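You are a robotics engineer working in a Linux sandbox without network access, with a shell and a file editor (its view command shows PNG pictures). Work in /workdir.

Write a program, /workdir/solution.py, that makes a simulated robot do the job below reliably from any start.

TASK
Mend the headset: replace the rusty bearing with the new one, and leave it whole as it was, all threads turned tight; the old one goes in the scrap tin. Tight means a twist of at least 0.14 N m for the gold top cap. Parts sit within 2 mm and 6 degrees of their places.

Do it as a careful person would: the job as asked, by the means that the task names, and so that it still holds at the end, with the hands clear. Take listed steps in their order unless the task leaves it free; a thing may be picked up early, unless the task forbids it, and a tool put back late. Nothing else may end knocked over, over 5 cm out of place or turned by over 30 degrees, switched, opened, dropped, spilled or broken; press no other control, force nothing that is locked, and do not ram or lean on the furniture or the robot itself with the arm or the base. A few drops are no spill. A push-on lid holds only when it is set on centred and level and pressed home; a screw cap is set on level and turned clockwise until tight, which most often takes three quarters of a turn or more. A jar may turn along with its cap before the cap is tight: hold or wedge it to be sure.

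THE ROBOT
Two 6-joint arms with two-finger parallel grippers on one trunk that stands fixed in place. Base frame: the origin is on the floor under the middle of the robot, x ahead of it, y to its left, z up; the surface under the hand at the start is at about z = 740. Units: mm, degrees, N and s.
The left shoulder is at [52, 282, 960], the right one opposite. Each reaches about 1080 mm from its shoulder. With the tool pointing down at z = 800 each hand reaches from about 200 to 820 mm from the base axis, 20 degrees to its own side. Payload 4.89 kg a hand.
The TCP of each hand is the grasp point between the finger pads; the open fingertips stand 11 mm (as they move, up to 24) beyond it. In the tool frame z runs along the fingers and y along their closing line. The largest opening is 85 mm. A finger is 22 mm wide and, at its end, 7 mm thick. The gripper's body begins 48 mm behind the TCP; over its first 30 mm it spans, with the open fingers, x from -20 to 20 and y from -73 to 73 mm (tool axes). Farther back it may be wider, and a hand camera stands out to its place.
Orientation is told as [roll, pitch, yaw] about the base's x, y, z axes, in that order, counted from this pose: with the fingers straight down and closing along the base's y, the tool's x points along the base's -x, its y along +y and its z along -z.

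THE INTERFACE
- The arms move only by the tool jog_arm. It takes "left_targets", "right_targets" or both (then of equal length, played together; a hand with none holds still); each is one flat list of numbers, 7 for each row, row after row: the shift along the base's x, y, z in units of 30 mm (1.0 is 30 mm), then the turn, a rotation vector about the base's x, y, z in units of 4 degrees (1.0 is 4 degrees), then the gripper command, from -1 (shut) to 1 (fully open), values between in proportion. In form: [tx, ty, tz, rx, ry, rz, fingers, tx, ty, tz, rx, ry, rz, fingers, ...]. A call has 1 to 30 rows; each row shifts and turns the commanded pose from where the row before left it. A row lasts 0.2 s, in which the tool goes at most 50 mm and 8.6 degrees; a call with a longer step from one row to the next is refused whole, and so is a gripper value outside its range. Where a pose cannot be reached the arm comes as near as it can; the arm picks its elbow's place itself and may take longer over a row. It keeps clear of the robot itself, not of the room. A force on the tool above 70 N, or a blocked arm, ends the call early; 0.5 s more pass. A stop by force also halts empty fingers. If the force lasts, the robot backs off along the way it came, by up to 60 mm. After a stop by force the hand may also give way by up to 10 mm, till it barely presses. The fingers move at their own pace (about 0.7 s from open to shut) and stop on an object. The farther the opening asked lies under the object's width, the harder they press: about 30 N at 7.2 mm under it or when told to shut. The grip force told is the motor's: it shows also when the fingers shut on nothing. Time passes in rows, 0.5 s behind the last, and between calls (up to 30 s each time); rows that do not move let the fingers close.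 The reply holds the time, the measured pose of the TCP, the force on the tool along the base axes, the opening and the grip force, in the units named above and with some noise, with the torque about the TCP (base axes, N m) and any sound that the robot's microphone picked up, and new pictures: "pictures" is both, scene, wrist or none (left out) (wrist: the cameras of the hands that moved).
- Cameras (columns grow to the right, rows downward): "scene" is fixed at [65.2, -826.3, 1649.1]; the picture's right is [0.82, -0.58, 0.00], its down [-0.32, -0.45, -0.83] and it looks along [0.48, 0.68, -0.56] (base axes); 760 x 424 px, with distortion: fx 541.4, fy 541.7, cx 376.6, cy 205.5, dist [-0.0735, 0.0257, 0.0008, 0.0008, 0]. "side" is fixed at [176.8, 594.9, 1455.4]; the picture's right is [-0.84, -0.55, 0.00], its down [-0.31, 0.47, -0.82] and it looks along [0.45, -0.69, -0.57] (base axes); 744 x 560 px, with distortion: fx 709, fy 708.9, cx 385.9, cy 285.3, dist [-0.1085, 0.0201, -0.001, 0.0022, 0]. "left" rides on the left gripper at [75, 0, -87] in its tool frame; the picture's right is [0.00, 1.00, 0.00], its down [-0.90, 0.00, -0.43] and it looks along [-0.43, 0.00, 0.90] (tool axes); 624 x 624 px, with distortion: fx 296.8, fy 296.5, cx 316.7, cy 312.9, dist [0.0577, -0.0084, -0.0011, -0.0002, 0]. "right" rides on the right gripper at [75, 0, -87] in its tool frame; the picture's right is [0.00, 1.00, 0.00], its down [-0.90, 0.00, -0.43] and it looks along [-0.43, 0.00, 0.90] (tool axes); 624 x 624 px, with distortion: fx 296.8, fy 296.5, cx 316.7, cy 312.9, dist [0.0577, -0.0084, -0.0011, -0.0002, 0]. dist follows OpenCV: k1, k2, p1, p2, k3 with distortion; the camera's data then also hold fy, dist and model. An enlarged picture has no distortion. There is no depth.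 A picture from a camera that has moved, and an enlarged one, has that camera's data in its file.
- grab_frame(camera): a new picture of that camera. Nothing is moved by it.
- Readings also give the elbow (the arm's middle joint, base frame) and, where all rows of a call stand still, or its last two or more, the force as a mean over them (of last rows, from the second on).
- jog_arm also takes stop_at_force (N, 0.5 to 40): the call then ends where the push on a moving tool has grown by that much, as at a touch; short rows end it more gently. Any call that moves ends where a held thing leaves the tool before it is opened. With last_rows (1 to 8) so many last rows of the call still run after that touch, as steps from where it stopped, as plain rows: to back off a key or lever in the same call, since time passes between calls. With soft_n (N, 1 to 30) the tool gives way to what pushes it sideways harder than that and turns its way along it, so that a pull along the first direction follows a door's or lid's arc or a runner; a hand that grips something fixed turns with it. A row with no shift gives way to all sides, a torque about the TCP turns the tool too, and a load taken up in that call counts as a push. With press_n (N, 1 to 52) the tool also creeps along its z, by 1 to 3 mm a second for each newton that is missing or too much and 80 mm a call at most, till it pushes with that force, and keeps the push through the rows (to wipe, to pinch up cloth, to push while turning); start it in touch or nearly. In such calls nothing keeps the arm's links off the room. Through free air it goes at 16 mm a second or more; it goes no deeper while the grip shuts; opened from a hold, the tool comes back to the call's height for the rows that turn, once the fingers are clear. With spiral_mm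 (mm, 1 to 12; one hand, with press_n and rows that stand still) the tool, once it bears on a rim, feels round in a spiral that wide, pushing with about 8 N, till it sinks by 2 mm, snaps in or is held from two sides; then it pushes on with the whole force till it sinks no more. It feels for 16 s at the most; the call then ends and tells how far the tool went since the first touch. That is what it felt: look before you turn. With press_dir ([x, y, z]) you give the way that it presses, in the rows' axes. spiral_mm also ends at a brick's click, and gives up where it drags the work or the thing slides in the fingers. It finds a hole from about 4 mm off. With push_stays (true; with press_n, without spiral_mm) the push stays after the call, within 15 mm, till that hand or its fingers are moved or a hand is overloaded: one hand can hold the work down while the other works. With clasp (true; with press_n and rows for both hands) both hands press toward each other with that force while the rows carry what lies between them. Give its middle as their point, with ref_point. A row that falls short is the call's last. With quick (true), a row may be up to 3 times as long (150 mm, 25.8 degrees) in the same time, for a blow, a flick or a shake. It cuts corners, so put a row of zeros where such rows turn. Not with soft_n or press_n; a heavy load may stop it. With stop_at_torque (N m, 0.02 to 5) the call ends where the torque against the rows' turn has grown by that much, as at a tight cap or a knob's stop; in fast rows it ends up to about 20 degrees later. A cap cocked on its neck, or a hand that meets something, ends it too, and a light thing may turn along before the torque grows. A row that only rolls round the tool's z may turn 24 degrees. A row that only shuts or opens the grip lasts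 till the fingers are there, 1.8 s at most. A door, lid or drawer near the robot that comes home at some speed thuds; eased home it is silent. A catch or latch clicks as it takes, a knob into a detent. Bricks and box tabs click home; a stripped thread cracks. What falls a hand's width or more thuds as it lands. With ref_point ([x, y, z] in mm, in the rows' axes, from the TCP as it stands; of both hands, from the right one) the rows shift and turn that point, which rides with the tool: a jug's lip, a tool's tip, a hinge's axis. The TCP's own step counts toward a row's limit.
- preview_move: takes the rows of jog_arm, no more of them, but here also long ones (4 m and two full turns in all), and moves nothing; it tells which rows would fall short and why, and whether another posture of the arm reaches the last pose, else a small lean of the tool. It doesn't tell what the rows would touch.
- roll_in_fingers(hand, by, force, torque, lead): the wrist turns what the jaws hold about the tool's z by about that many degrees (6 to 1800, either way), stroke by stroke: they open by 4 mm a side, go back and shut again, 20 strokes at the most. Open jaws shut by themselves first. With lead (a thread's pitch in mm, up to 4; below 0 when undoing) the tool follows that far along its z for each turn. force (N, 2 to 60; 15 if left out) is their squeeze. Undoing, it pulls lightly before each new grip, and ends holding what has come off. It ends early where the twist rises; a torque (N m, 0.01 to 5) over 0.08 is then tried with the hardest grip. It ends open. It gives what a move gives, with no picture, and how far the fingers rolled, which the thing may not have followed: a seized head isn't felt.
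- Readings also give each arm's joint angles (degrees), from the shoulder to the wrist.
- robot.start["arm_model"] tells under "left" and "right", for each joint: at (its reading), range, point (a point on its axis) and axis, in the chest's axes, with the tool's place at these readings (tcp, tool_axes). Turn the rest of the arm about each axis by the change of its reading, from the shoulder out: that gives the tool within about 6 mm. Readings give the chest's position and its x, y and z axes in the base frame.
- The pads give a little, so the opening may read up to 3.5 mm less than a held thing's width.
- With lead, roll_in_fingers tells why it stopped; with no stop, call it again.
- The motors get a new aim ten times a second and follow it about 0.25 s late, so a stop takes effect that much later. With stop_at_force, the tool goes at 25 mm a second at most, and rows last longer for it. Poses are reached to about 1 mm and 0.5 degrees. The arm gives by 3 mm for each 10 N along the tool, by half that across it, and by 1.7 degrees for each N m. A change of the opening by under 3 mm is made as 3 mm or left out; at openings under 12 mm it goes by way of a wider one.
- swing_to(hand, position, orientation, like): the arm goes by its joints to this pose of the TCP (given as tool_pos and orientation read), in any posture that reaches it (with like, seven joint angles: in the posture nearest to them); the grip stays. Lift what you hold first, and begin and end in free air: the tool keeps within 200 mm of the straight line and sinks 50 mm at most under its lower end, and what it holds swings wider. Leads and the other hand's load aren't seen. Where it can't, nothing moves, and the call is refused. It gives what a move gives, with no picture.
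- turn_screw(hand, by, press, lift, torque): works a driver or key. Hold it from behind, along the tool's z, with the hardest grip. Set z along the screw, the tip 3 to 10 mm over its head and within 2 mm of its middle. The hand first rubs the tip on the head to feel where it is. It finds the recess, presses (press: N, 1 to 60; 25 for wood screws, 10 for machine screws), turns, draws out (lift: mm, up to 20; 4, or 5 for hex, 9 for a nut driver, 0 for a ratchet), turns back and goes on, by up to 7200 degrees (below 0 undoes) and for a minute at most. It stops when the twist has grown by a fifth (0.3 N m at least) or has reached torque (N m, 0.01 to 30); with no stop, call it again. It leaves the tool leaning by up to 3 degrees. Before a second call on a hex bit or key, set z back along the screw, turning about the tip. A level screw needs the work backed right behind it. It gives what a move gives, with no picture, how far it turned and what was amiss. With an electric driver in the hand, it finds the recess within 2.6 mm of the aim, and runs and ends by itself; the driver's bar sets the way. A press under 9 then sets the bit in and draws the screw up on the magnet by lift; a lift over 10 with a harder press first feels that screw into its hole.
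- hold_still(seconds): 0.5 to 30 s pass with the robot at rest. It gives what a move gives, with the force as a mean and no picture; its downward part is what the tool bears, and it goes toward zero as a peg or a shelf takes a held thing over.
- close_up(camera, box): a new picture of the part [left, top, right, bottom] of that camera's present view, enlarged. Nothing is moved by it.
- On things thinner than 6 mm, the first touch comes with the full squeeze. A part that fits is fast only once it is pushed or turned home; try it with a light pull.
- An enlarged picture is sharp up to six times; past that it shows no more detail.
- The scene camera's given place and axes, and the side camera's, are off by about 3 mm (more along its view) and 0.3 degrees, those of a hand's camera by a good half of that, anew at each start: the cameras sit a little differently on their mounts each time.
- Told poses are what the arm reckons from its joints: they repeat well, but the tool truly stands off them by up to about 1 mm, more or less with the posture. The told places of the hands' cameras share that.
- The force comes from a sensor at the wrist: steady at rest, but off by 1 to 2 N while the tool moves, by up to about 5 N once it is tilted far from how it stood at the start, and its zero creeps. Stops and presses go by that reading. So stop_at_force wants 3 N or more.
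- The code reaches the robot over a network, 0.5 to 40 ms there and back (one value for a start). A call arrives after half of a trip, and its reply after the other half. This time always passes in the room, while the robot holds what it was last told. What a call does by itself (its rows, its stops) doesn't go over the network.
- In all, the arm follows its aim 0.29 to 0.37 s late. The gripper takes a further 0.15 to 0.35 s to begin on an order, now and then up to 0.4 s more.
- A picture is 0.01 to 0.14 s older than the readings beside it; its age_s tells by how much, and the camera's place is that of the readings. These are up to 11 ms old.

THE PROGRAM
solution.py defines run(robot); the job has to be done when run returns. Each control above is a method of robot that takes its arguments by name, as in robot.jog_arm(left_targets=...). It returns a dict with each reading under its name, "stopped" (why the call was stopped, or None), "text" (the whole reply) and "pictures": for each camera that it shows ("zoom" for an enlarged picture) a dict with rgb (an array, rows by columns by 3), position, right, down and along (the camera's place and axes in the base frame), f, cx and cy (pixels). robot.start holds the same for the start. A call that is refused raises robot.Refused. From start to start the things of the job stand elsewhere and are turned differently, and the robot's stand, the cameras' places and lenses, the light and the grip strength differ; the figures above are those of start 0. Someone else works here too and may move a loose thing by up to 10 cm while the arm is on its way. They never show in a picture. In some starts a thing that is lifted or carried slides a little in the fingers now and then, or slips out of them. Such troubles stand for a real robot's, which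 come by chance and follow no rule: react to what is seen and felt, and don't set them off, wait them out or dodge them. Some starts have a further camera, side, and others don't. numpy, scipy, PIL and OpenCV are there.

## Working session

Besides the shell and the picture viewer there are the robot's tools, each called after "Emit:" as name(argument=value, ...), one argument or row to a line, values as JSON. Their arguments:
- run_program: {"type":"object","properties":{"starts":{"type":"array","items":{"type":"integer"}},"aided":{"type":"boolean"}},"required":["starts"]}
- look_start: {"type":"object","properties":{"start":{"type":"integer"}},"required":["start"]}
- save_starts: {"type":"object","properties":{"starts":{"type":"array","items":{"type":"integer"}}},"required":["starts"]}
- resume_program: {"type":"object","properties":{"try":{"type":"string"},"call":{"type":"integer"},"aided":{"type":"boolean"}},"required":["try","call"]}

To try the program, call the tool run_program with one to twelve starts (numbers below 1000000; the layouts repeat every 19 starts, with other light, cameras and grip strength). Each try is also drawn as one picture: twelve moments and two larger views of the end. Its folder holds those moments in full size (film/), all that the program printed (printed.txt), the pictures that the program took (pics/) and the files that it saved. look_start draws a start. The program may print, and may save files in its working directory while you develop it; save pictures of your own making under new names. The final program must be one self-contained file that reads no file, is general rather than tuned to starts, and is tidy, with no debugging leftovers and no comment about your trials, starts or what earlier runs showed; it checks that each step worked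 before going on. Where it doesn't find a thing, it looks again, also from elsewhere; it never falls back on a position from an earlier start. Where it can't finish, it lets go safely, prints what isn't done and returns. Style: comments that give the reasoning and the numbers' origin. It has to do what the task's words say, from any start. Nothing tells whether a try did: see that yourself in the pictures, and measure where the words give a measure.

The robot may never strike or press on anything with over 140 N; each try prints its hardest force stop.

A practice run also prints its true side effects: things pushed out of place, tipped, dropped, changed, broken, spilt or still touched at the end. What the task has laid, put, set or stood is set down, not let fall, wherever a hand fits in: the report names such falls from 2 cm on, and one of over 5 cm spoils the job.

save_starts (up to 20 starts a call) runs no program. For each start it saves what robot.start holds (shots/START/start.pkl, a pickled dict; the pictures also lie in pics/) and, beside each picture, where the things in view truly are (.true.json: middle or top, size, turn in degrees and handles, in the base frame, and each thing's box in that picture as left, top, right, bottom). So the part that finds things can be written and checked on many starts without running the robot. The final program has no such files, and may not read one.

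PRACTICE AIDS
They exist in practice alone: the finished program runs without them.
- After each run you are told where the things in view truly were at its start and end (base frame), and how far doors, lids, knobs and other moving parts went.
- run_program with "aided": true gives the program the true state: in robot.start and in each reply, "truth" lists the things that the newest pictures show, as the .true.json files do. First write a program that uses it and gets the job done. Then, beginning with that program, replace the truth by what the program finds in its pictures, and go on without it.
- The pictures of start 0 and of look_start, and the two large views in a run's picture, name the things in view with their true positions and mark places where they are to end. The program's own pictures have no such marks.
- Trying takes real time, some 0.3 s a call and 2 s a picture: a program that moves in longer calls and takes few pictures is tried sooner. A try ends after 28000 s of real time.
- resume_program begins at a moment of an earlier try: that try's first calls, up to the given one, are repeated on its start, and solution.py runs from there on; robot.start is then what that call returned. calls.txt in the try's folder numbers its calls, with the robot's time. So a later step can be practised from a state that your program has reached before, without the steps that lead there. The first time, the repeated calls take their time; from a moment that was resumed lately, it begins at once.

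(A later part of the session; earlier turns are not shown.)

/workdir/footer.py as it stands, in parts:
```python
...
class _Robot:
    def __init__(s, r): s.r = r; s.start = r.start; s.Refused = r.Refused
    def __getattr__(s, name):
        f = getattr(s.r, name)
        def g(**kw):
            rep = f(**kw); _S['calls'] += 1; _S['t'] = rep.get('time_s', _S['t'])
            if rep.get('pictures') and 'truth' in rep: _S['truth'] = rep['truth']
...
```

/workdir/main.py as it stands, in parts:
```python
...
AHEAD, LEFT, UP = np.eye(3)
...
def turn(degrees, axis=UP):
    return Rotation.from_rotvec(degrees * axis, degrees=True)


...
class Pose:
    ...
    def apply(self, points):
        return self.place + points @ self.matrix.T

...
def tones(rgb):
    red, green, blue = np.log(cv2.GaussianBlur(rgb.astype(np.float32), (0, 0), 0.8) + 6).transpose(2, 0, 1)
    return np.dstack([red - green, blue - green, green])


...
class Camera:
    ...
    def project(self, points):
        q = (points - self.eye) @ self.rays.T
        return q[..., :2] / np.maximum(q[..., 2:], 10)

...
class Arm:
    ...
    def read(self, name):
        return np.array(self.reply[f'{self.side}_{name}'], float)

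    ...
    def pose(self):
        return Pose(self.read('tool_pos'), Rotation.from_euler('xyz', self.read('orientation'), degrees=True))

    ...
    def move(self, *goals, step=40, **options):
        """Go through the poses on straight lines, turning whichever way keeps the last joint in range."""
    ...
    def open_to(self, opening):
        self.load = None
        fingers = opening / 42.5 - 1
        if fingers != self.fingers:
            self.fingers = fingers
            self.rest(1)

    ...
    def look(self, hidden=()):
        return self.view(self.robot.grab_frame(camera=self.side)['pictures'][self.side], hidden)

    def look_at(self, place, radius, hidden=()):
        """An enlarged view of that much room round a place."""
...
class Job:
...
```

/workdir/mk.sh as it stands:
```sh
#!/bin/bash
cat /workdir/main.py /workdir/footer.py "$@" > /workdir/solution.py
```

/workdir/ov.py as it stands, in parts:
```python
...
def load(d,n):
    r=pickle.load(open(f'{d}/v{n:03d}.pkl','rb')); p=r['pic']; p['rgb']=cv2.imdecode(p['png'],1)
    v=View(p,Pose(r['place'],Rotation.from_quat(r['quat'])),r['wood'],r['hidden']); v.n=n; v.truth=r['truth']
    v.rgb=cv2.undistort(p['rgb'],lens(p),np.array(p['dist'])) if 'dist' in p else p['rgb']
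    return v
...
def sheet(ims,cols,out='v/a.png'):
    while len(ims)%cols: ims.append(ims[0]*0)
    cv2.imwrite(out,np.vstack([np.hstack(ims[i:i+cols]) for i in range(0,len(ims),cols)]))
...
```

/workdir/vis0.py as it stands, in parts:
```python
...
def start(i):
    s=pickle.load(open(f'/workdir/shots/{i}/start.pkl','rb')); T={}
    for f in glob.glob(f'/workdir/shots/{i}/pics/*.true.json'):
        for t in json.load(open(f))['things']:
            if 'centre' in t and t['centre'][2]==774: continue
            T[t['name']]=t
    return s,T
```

View /workdir/v/a.png

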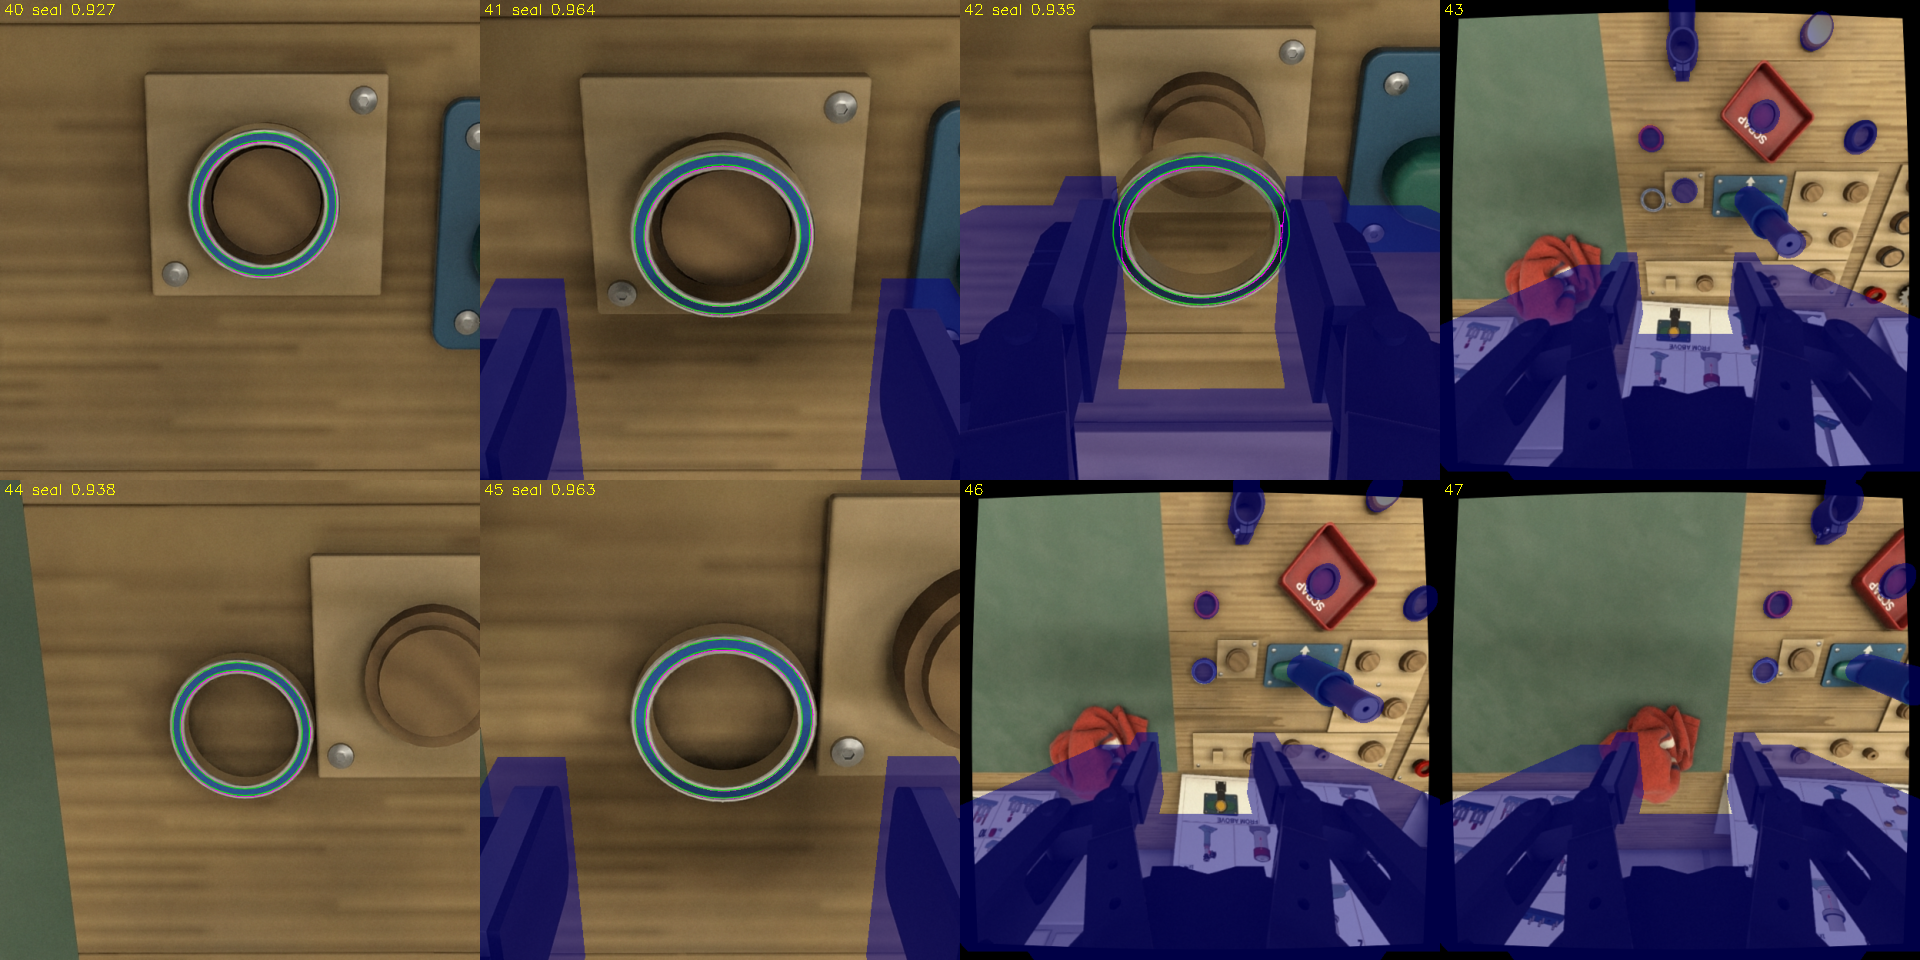

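```bash
cd /workdir && grep -E "recognise|check_grip" runs/013_start0/log.txt | grep '<' | grep -v '> [rc]' | sed -n '8,40p' | cut -c1-170; cat > raw.py <<'EOF'
import sys
from ov import *
d,cols,size=sys.argv[1],int(sys.argv[2]),int(sys.argv[3]); g=float(sys.argv[4])
ims=[]
for a in sys.argv[5:]:
    for n in range(int(a.split('-')[0]),int(a.split('-')[-1])+1):
        v=load(d,n); im=(255*(v.rgb/255.)**g).astype(np.uint8)
        im=cv2.resize(im,(size,size),interpolation=cv2.INTER_AREA)[...,::-1].copy(); cv2.putText(im,str(n),(3,14),0,0.5,(0,255,255),1); ims.append(im)
sheet(ims,cols)
EOF
python3 raw.py runs/013_start0 3 620 0.6 26 27 30 41 43 46
```

```text
 210.8 c137   < check_grip True v18 a0.94 grip <[ -0.5   0.  -22.4] yaw2.3 tilt0.4> abs <[587.8 -87.4 806.5] yaw2.6 tilt0.4> TRUE [588. -87. 807.] yaw0.0 tilt0
 212.9 c139     < check_grip True v19 a0.94 grip <[ -0.4   0.  -22.5] yaw2.3 tilt0.6> abs <[605.3 -35.2 933.8] yaw2.6 tilt0.6> TRUE [605. -35. 934.] yaw0.0 tilt0
 233.3 c151     < recognise (<[401.9 -87.6 745.9] yaw2.4 tilt0.0> 0.96) v20 TRUE [402. -88. 746.] yaw0.0 tilt0
 240.5 c157   < check_grip True v21 a0.97 grip <[ -0.    0.  -18.3] yaw2.6 tilt0.2> abs <[401.8 -87.2 790.6] yaw2.4 tilt0.3> TRUE [402. -87. 791.] yaw0.0 tilt1
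 243.4 c159     < check_grip True v22 a0.96 grip <[ -0.6   0.  -17.3] yaw2.6 tilt0.9> abs <[605.3 -35.2 936.3] yaw2.4 tilt0.8> TRUE [606. -35. 936.] yaw0.0 tilt1
 263.4 c172     < recognise (<[496.6 133.8 747.7] yaw0.1 tilt0.0> 0.96) v23 TRUE [496. 134. 747.] yaw0.0 tilt0
 272.6 c178   < check_grip True v24 a0.99 grip <[ -0.7  -0.  -18.4] yaw-0.1 tilt0.5> abs <[496.3 133.8 791.5] yaw0.1 tilt0.2> TRUE [496. 134. 792.] yaw0.0 tilt0
 275.5 c180     < check_grip True v25 a0.98 grip <[ -0.5  -0.  -18.7] yaw-0.1 tilt0.9> abs <[605.1 -35.7 936.8] yaw0.1 tilt0.6> TRUE [604. -36. 938.] yaw0.0 tilt0
 294.0 c192     < recognise (<[453.8  27.5 756.6] yaw0.6 tilt0.0> 0.97) v26 TRUE [452.   27.6 760. ] yaw1.0 tilt0
 304.9 c198   < check_grip True v27 a0.96 grip <[-1.2 -0.  -7.1] yaw-0.0 tilt0.8> abs <[452.4  27.6 802.2] yaw0.2 tilt0.7> TRUE [452.   27.6 804. ] yaw1.0 tilt0
 307.7 c200     < check_grip True v28 a0.96 grip <[-1.7  0.   0.7] yaw-0.1 tilt6.6> abs <[604.8 -35.2 957.8] yaw-0.4 tilt6.4> TRUE [604. -35. 952.] yaw0.0 tilt0
 318.4 c208     < recognise (<[450.5  27.4 756.6] yaw-0.0 tilt0.0> 0.97) v29 TRUE [449.  27. 760.] yaw0.0 tilt0
 321.9 c210     < recognise (<[450.8  27.7 756.7] yaw-0.1 tilt0.0> 0.97) v30 TRUE [449.  27. 760.] yaw0.0 tilt0
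 333.2 c216   < check_grip True v31 a0.96 grip <[-0.7  0.  -7.1] yaw0.2 tilt0.3> abs <[449.9  27.3 802.2] yaw0.3 tilt0.4> TRUE [449.  27. 805.] yaw0.0 tilt1
 339.2 c222    < recognise (<[542.6 -26.7 752.7] yaw-33.4 tilt0.0> 0.00) v33 TRUE [483.5   9.9 761. ] yaw146.0 tilt178
 343.9 c225    < recognise (<[288.   44.3 881.6] yaw85.7 tilt0.0> 0.00) v35 TRUE [483.5   9.9 761. ] yaw146.0 tilt178
 343.9 c226    < recognise (<[532.3   9.5 706.8] yaw-15.1 tilt50.1> 0.00) v36 TRUE [483.5   9.9 761. ] yaw146.0 tilt178
 343.9 c227    < recognise (<[392.6 249.3 794.5] yaw19.0 tilt0.0> 0.00) v37 TRUE [483.5   9.9 761. ] yaw146.0 tilt178
 355.2 c230    < recognise (<[540.7 -30.8 754.1] yaw-34.7 tilt0.0> 0.96) v39 TRUE [483.5   9.9 761. ] yaw146.0 tilt178
 361.8 c233     < recognise (<[538.3 -27.1 760.2] yaw-34.2 tilt0.0> 0.93) v40 TRUE [483.5   9.9 761. ] yaw146.0 tilt178
 364.9 c235     < recognise (<[538.7 -26.7 760.2] yaw-34.1 tilt0.0> 0.94) v41 TRUE [483.5   9.9 761. ] yaw146.0 tilt178
 375.3 c242   < check_grip True v42 a0.93 grip <[ -0.6   0.  -37.9] yaw-0.1 tilt3.2> abs <[538.  -26.5 804.4] yaw-34.5 tilt3.1> TRUE [484.5   9.9 805. ] yaw146.0 tilt178
 388.4 c250     < recognise (<[454.6  28.1 756.6] yaw0.1 tilt0.0> 0.97) v43 TRUE [389.  28. 760.] yaw180.0 tilt180
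 399.6 c256   < check_grip True v44 a0.97 grip <[-1.   0.  -6.9] yaw0.4 tilt0.3> abs <[453.5  27.9 802.1] yaw0.3 tilt0.6> TRUE [389.  28. 804.] yaw180.0 tilt180
 402.4 c258     < check_grip True v45 a0.96 grip <[-1.3 -0.  -0.8] yaw0.4 tilt4.6> abs <[604.8 -34.8 956.6] yaw-0.2 tilt4.9> TRUE [540. -35. 953.] yaw180.0 tilt180
 424.0 c274     < recognise (<[495.1 -77.6 749.9] yaw-0.9 tilt0.0> 0.99) v47 TRUE [495. -78. 750.] yaw19.0 tilt0
 431.8 c280   < check_grip True v48 a1.00 grip <[ -0.3   0.  -25.4] yaw-0.9 tilt0.6> abs <[494.8 -77.5 794.4] yaw-0.9 tilt0.4> TRUE [495. -77. 795.] yaw20.0 tilt1
 434.1 c282     < check_grip True v49 a0.99 grip <[  0.1   0.  -26.2] yaw-0.9 tilt0.2> abs <[605.4 -35.1 942.1] yaw-0.9 tilt0.4> TRUE [605. -35. 943.] yaw20.0 tilt1
```

View /workdir/v/a.png

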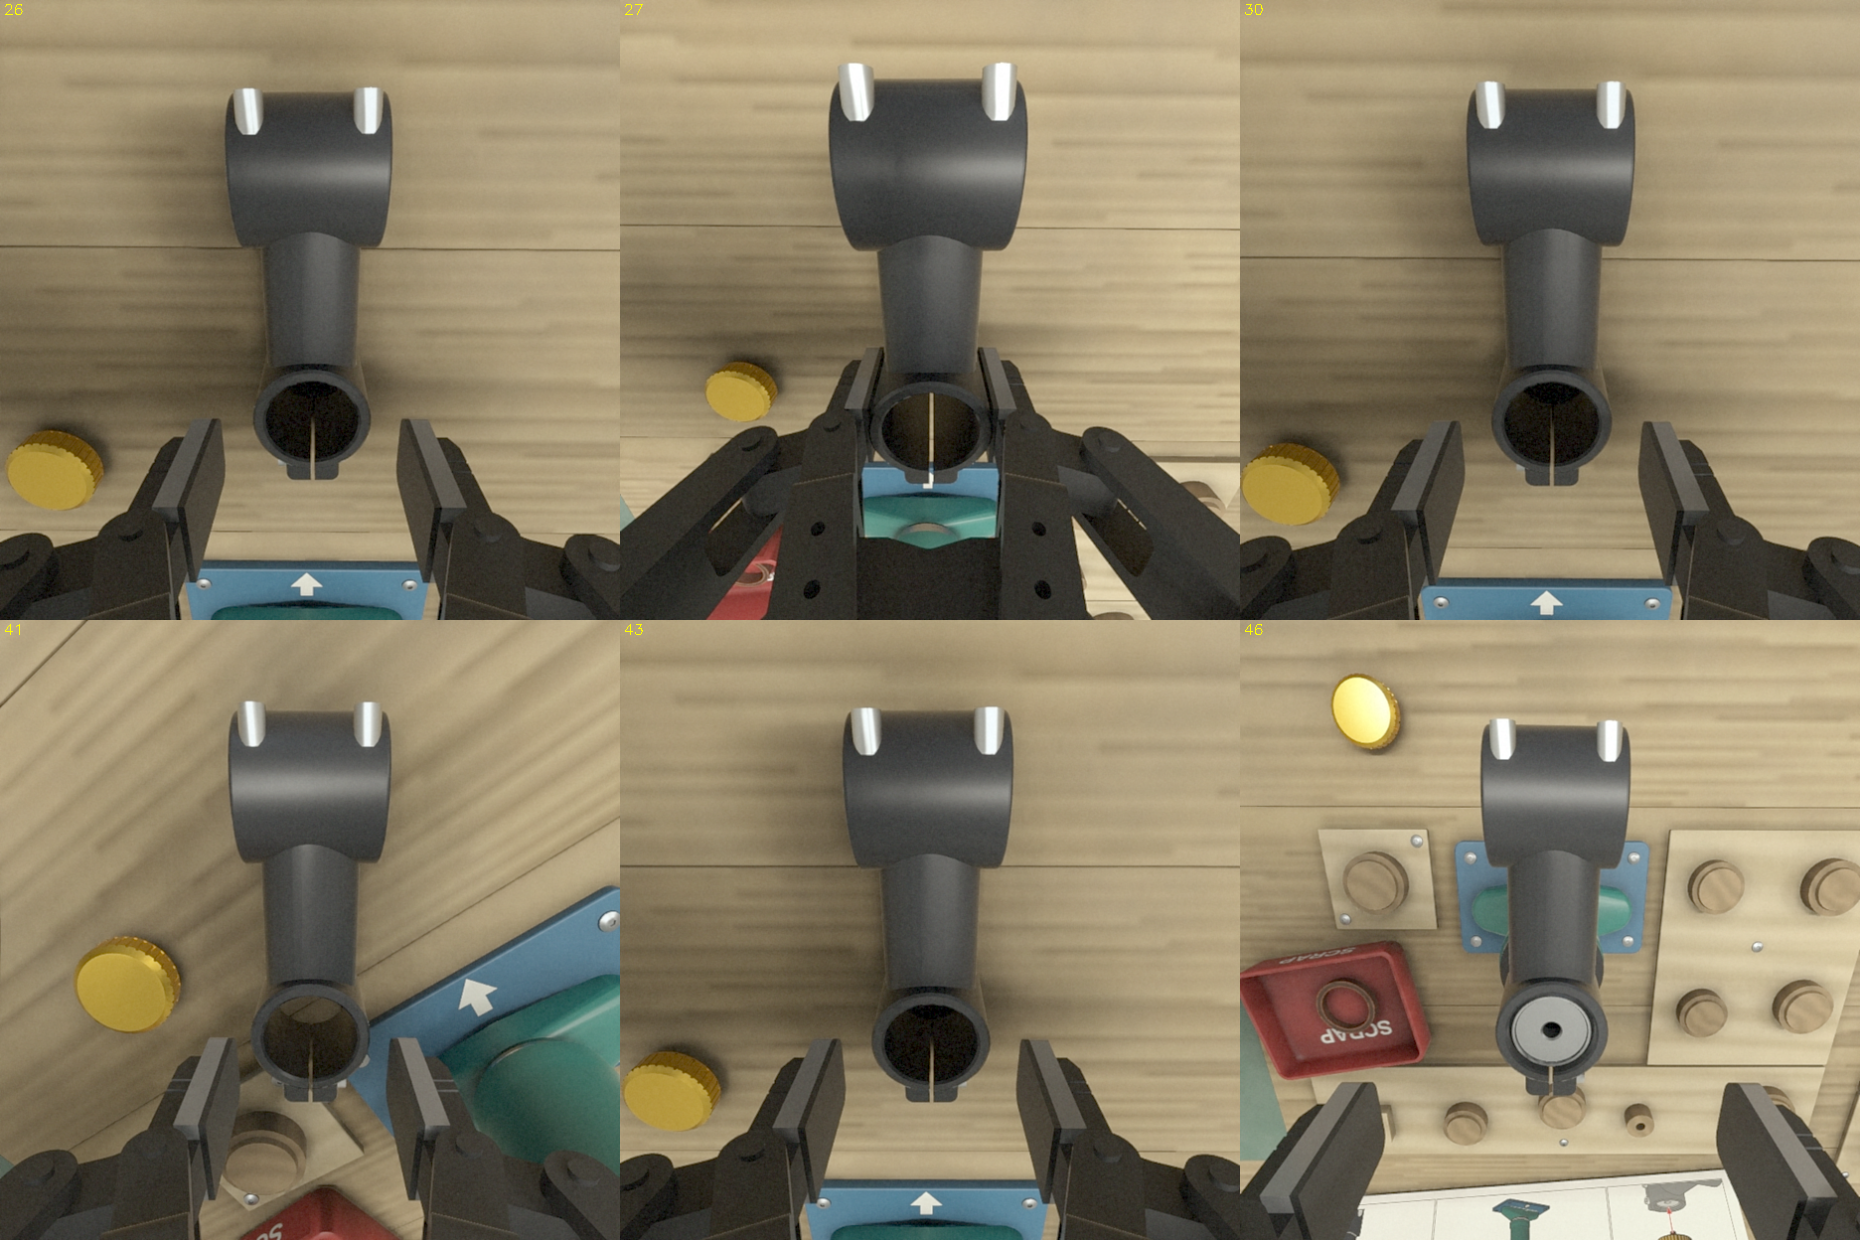

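```bash
cd /workdir && python3 ov.py runs/013_start0 3 620 26 27 28 11 44 45
```

```text
(no output)
```

View /workdir/v/a.png

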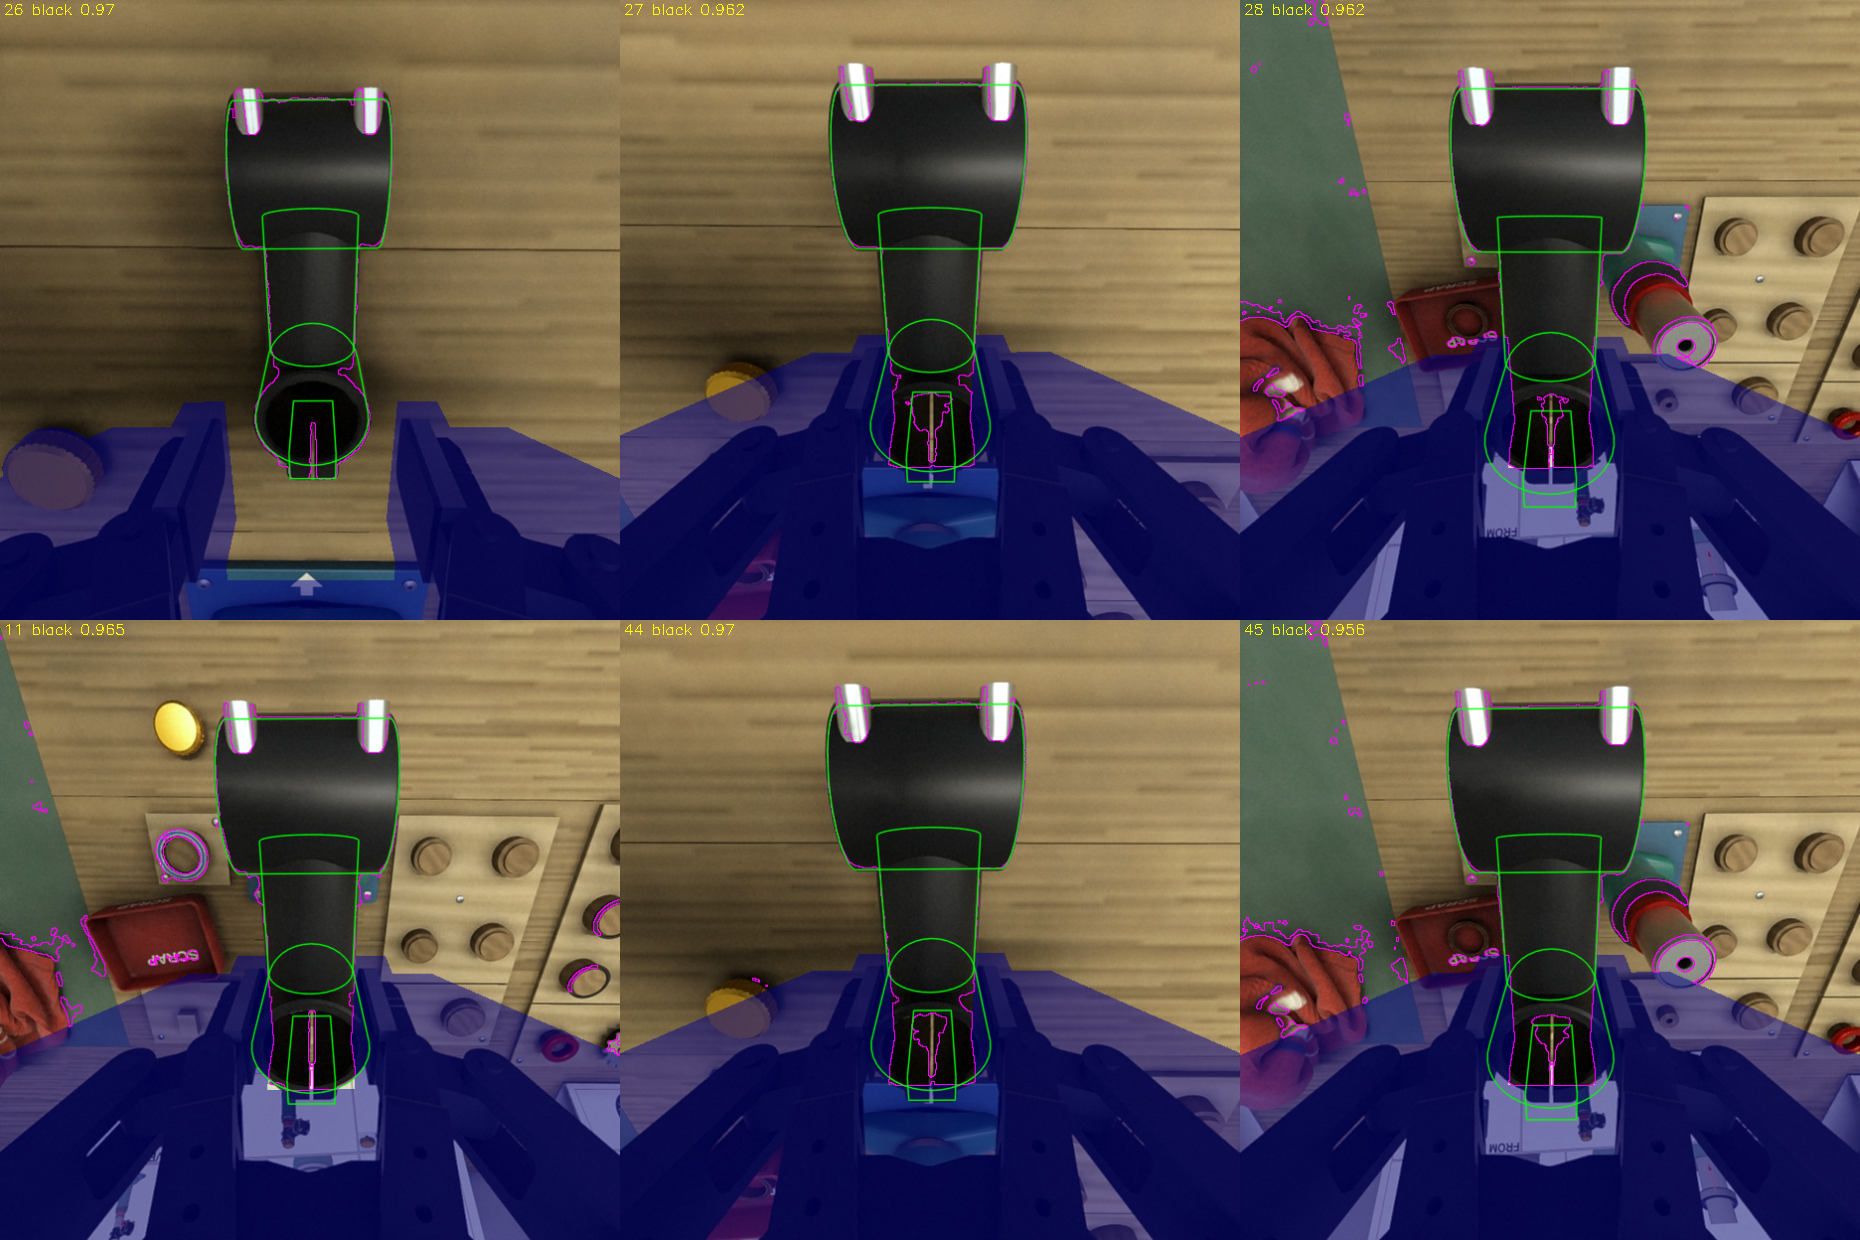

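```bash
cd /workdir && tail -5 runs/013_start4/calls.txt | cut -c1-200; cat > exp1.py <<'EOF'

def _run(robot):
    job = Job(robot); arm = job.arm = job.arms[0]; other = job.arms[1]
    job.foot = np.array([854.7, 75.7, 739.8]); job.stack = []
    arm.open_to(85)
    # steerer's foot from the front, hand leaning
    for lean, back in ((45, 110), (0, 90)):
        att = turn(-lean, LEFT)
        arm.move(Pose(job.foot + (-130, 0, 260)))
        arm.move(Pose(job.foot + 120 * UP + att.apply(back * UP) + (0, 0, 0 if lean else 30), att))
        arm.look_at(job.foot + 120 * UP, 30)
    arm.move(Pose(job.foot + (-130, 0, 260)))
    # stem's rear: the collar is at about (723, -1)
    collar = np.array([723., -1, 760])
    for yaw in (180, 135, 90, -90, -135):
        arm.move(Pose(collar + (0, 0, 230), turn(yaw)), Pose(collar + (0, 0, 65), turn(yaw)) if abs(yaw) < 100 else Pose(collar + (0, 0, 100), turn(yaw)))
        arm.look_at(collar, 35)
        arm.move(Pose(collar + (0, 0, 230), turn(yaw)))
    arm.move(Pose((560, 150, 1000)))
    for w in (0, 36, 46, 60):
        arm.open_to(w); arm.look()
    # the camera's body as the other hand sees it
    other.move(Pose((560, -170, 1130), turn(90) * turn(-40, LEFT)))
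    other.look_at(arm.pose.apply(np.array([-30, 0, 70.])), 110)
EOF
./mk.sh exp1.py
```

```text
227 342.2 s jog_arm
228 343.0 s jog_arm
229 344.3 s jog_arm
230 345.9 s jog_arm
231 347.6 s jog_arm
```

Emit:
resume_program(
  try="013_start4",
  call=231,
  aided=true,
)

```text
start 4: the program ran to its end; ended at 348 s after 0 calls; force stops 0; side effects: none; picture: runs/014_start4/film.png
truly, at the start (base frame, mm): green head tube middle [855.0, 75.0, 815.0], turned -90.0 degrees; new bearing middle [838.0, -37.0, 762.0], turned -90.0 degrees; black bearing cover middle [855.0, 75.0, 862.0], turned -90.0 degrees; red steerer sleeve middle [855.0, 75.0, 875.0], turned -90.0 degrees; short black stem middle [823.0, 75.0, 903.0], turned -90.0 degrees; gold top cap middle [855.0, 75.0, 924.0], turned -90.0 degrees; scrap tin top [927.0, -88.0, 744.0], turned -80.0 degrees; black cog spacer middle [825.0, 360.0, 761.0], turned -90.0 degrees
truly, at the end (base frame, mm): green head tube middle [855.0, 75.0, 815.0], turned -88.0 degrees; new bearing middle [832.0, -7.0, 755.0], turned -178.0 degrees; black bearing cover middle [654.0, 189.0, 746.0], turned -90.0 degrees; red steerer sleeve middle [724.0, 151.0, 747.0], turned -88.0 degrees; short black stem middle [691.0, -1.0, 760.0], turned -89.0 degrees; gold top cap middle [663.0, 75.0, 750.0], turned -30.0 degrees; rusty bearing middle [927.0, -87.0, 748.0], turned -75.0 degrees; scrap tin top [927.0, -88.0, 744.0], turned -80.0 degrees; scrap tin middle [927.0, -88.0, 754.0], turned -80.0 degrees; black cog spacer middle [825.0, 360.0, 761.0], turned -90.0 degrees
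Traceback (most recent call last):
  File "solution.py", line 1196, in run
    try: _run(_Robot(robot))
         ~~~~^^^^^^^^^^^^^^^
  File "solution.py", line 1202, in _run
    job = Job(robot); arm = job.arm = job.arms[0]; other = job.arms[1]
  File "solution.py", line 488, in __init__
    self.arms = [Arm(robot, side) for side in ('left', 'right')]
                 ~~~^^^^^^^^^^^^^
  File "solution.py", line 349, in __init__
    model, picture = robot.start['arm_model'][side], robot.start['pictures'][side]
                                                     ~~~~~~~~~~~~~~~~~~~~~~~^^^^^^
KeyError: 'left'

t 0 calls 0 views 0 cpu 1
```

```bash
cd /workdir && python3 - <<'EOF'
s=open('footer.py').read()
s=s.replace("""    def __init__(s, r): s.r = r; s.start = r.start; s.Refused = r.Refused
""","""    def __init__(s, r):
        s.r = r; s.start = dict(r.start); s.Refused = r.Refused
        if not {'left', 'right'} <= set(s.start.get('pictures') or {}):
            s.start['pictures'] = {c: r.grab_frame(camera=c)['pictures'][c] for c in ('left', 'right')}
""")
open('footer.py','w').write(s)
EOF
./mk.sh exp1.py
```

```text
(no output)
```

Emit:
resume_program(
  try="013_start4",
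  call=231,
  aided=true,
)

```text
start 4: the program ran to its end; ended at 407 s after 36 calls; force stops 0; side effects: none; picture: runs/015_start4/film.png
truly, at the start (base frame, mm): green head tube middle [855.0, 75.0, 815.0], turned -90.0 degrees; new bearing middle [838.0, -37.0, 762.0], turned -90.0 degrees; black bearing cover middle [855.0, 75.0, 862.0], turned -90.0 degrees; red steerer sleeve middle [855.0, 75.0, 875.0], turned -90.0 degrees; short black stem middle [823.0, 75.0, 903.0], turned -90.0 degrees; gold top cap middle [855.0, 75.0, 924.0], turned -90.0 degrees; scrap tin top [927.0, -88.0, 744.0], turned -80.0 degrees; black cog spacer middle [825.0, 360.0, 761.0], turned -90.0 degrees
truly, at the end (base frame, mm): crown race middle [855.0, 75.0, 771.0], turned -89.0 degrees; green head tube middle [855.0, 75.0, 815.0], turned -88.0 degrees; new bearing middle [832.0, -7.0, 755.0], turned -178.0 degrees; black bearing cover middle [654.0, 189.0, 746.0], turned -90.0 degrees; red steerer sleeve middle [724.0, 151.0, 747.0], turned -88.0 degrees; short black stem middle [691.0, -1.0, 760.0], turned -89.0 degrees; gold top cap middle [663.0, 75.0, 750.0], turned -30.0 degrees; rusty bearing middle [927.0, -87.0, 748.0], turned -75.0 degrees; scrap tin top [927.0, -88.0, 744.0], turned -80.0 degrees; black cog spacer middle [825.0, 360.0, 761.0], turned -90.0 degrees
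t 406.6 calls 34 views 12 cpu 2
```

```bash
cd /workdir && python3 raw.py runs/015_start4 4 480 0.6 1-12
```

```text
(no output)
```

View /workdir/v/a.png

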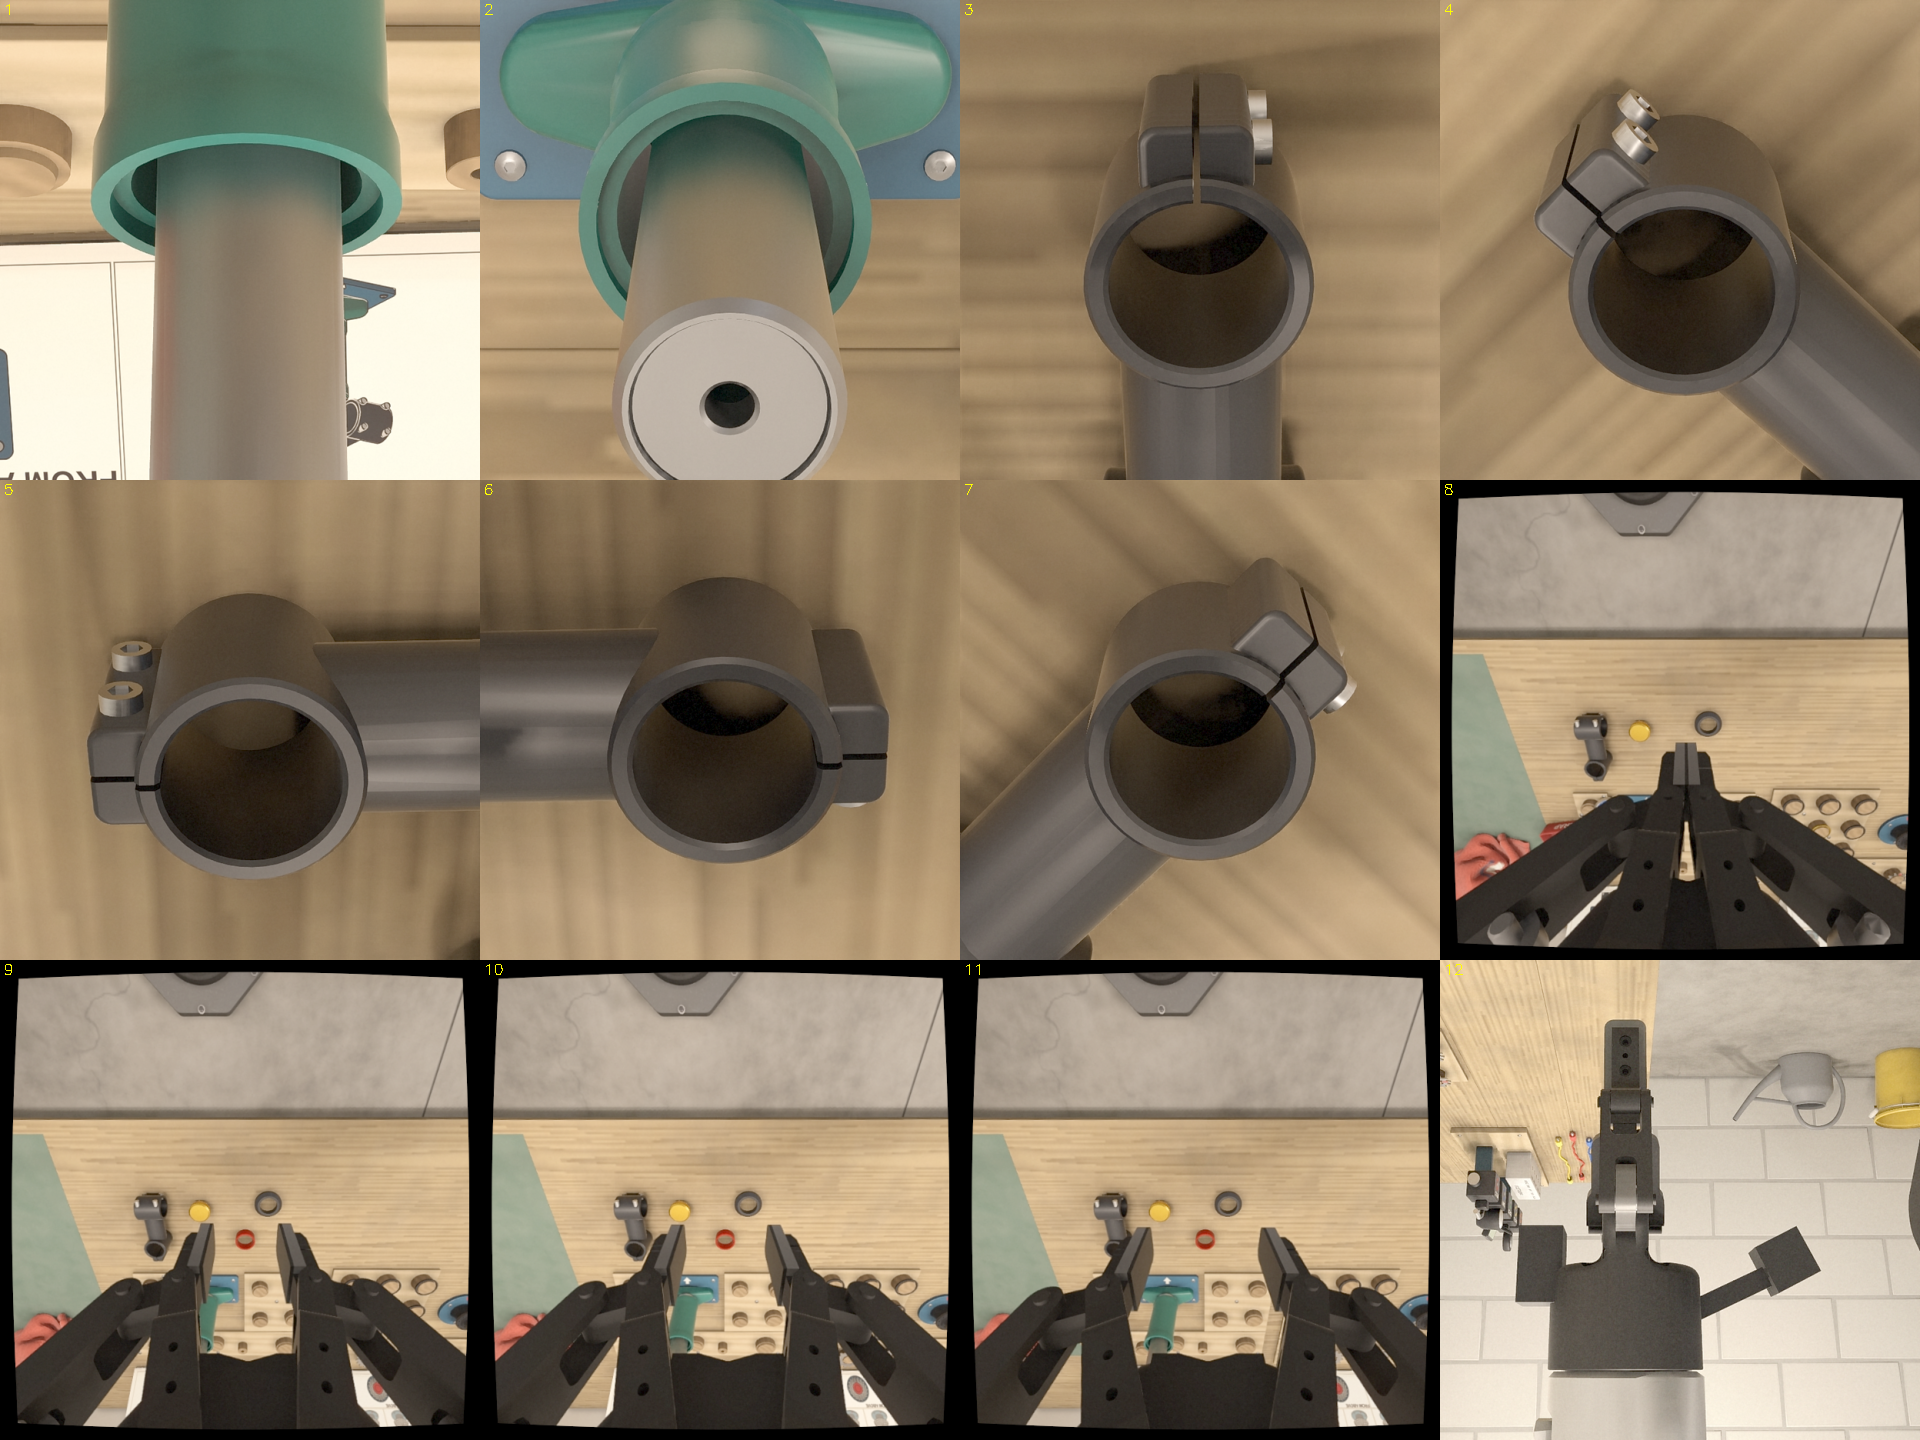

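```bash
cd /workdir && cat > t10.py <<'EOF'
from ov import *
import time
d='runs/013_start15'
vs=[load(d,n) for n in (46,48,49,50)]
for v in vs: print(v.eye.round())
foot=np.array([555,-225,740.])
t=time.time()
steps=np.arange(-260,260,2.)
grid=foot+np.dstack([*np.meshgrid(steps,steps),np.zeros((len(steps),)*2)])
hs=np.arange(0,50,2.5)
ims=[]
for v in vs:
    l=v.tones[...,2]; v.f=np.dstack([l-cv2.GaussianBlur(l,(0,0),6),v.tones[...,0],v.tones[...,1]]).astype(np.float32); v.f[v.clear==0]=np.nan
costs=[]
for h in hs:
    P=np.array([cv2.remap(v.f,v.project(grid+h*UP).astype(np.float32),None,cv2.INTER_LINEAR,borderValue=(np.nan,)*3) for v in vs])
    n=(~np.isnan(P[...,0])).sum(0)
    c=np.nan_to_num(np.nanvar(P,axis=0,ddof=1).sum(-1),nan=0.0)
    costs.append(cv2.GaussianBlur(np.sqrt(c+1e-4),(0,0),2))
costs=np.array(costs)
print(time.time()-t)
best=costs.argmin(0); H=hs[best]; conf=costs[0]/costs.min(0)
H2=H*(conf>1.4)
plan=cv2.remap(vs[0].rgb,vs[0].project(grid).astype(np.float32),None,1)[...,::-1]
cm=lambda a:cv2.applyColorMap(np.clip(a*5,0,255).astype(np.uint8),cv2.COLORMAP_TURBO)
cv2.imwrite('v/a.png',cv2.resize(np.hstack([plan,cm(H),cm(H2)]),None,fx=2.4,fy=2.4,interpolation=0))
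EOF
python3 t10.py 2>&1 | grep -v Warn
```

```text
  c=np.nan_to_num(np.nanvar(P,axis=0,ddof=1).sum(-1),nan=0.0)
[ 462. -393. 1138.]
[ 464. -252. 1139.]
[ 313. -394. 1138.]
[ 574. -393. 1139.]
0.6769657135009766
```

View /workdir/v/a.png

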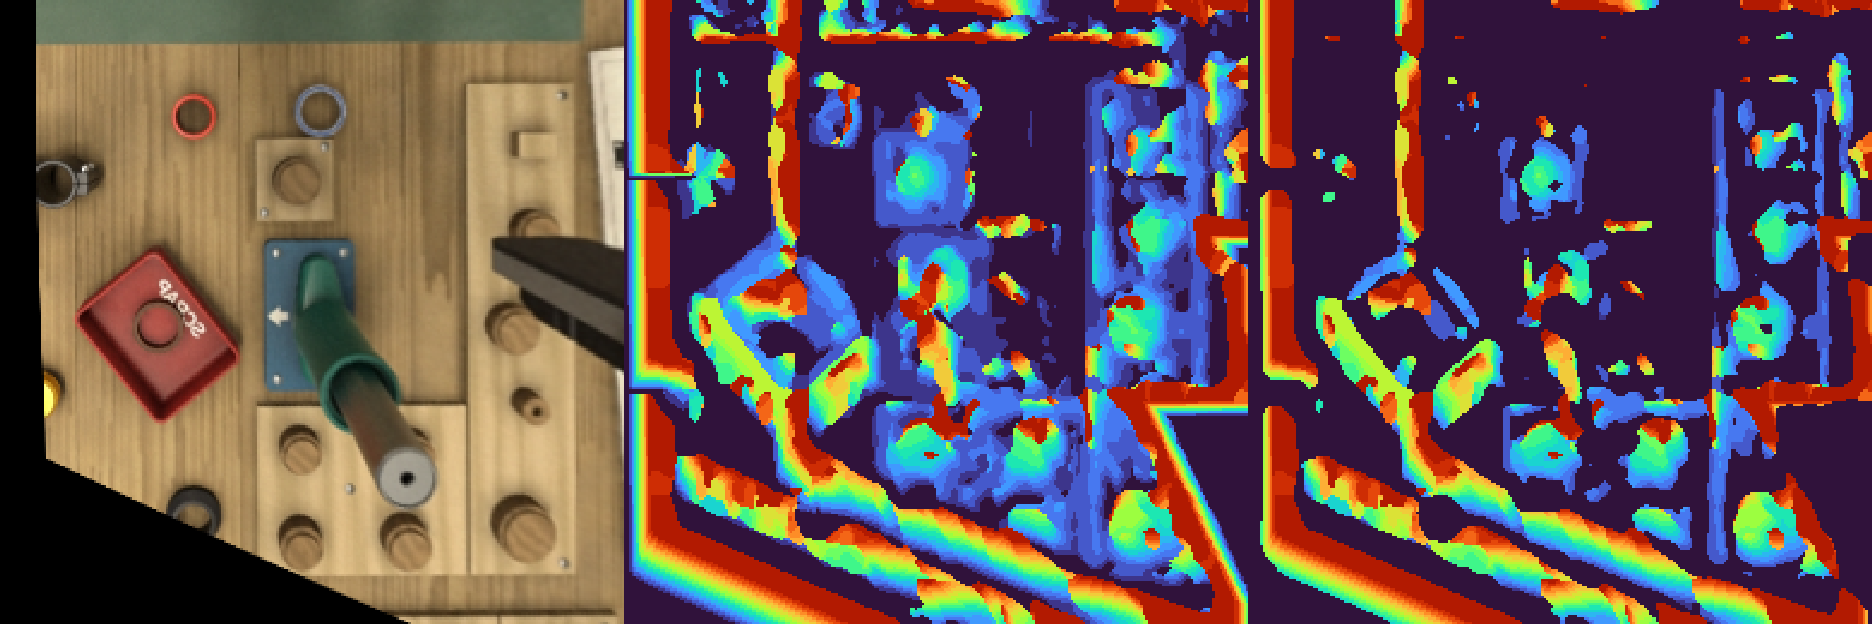

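```bash
cd /workdir && python3 - <<'EOF'
import pickle, numpy as np
np.set_printoptions(suppress=True,precision=2)
s=pickle.load(open('shots/0/start.pkl','rb'))
for side in ('left','right'):
    m=s['arm_model'][side]
    for k,v in m.items(): print(side,k,np.array(v).tolist())
EOF
ls runs/013_start4/film
```

```text
left at [3.31, -5.93, 0.0, 88.4, 82.54, 89.99, 3.32]
left range [[-170.0, 170.0], [-95.0, 112.0], [0.0, 0.0], [2.0, 164.0], [-66.0, 273.0], [-170.0, 170.0], [-175.0, 175.0]]
left point [[60.0, 420.0, 0.0], [52.0, 282.2, 0.0], [52.0, 282.2, 0.0], [15.8, 415.5, 422.7], [403.8, 393.1, 474.1], [396.4, 266.3, 474.1], [496.4, 260.5, 374.2]]
left axis [[0.0, 0.0, -1.0], [0.0578, 0.9983, 0.0], [0.0, 0.0, 0.0], [0.0578, 0.9983, 0.0], [-0.0578, -0.9983, 0.0], [0.9983, -0.0578, 0.0012], [-0.0012, 0.0002, 1.0]]
left slides [False, False, False, False, False, False, False]
left tcp [496.5, 260.5, 232.1]
left tool_axes [[-1.0, -0.0002, -0.0012], [-0.0002, 1.0, -0.0002], [0.0012, -0.0002, -1.0]]
right at [8.52, -1.19, 0.0, 87.85, 86.67, 90.0, 8.54]
right range [[-170.0, 170.0], [-95.0, 112.0], [0.0, 0.0], [2.0, 164.0], [-66.0, 273.0], [-170.0, 170.0], [-175.0, 175.0]]
right point [[60.0, -420.0, 0.0], [39.6, -283.5, 0.0], [39.6, -283.5, 0.0], [50.2, -414.4, 424.9], [437.2, -356.4, 447.8], [418.4, -230.8, 447.8], [517.3, -216.0, 347.8]]
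right axis [[0.0, 0.0, 1.0], [-0.1482, 0.989, 0.0], [0.0, 0.0, 0.0], [-0.1482, 0.989, 0.0], [0.1482, -0.989, 0.0], [-0.989, -0.1482, -0.0002], [0.0002, 0.0, -1.0]]
right slides [False, False, False, False, False, False, False]
right tcp [517.4, -216.0, 205.7]
right tool_axes [[-1.0, 0.0003, -0.0002], [0.0003, 1.0, 0.0], [0.0002, 0.0, -1.0]]
00_0s.png
01_16s.png
02_40s.png
03_58s.png
04_86s.png
05_107s.png
06_137s.png
07_162s.png
08_201s.png
09_240s.png
10_298s.png
11_348s.png
```

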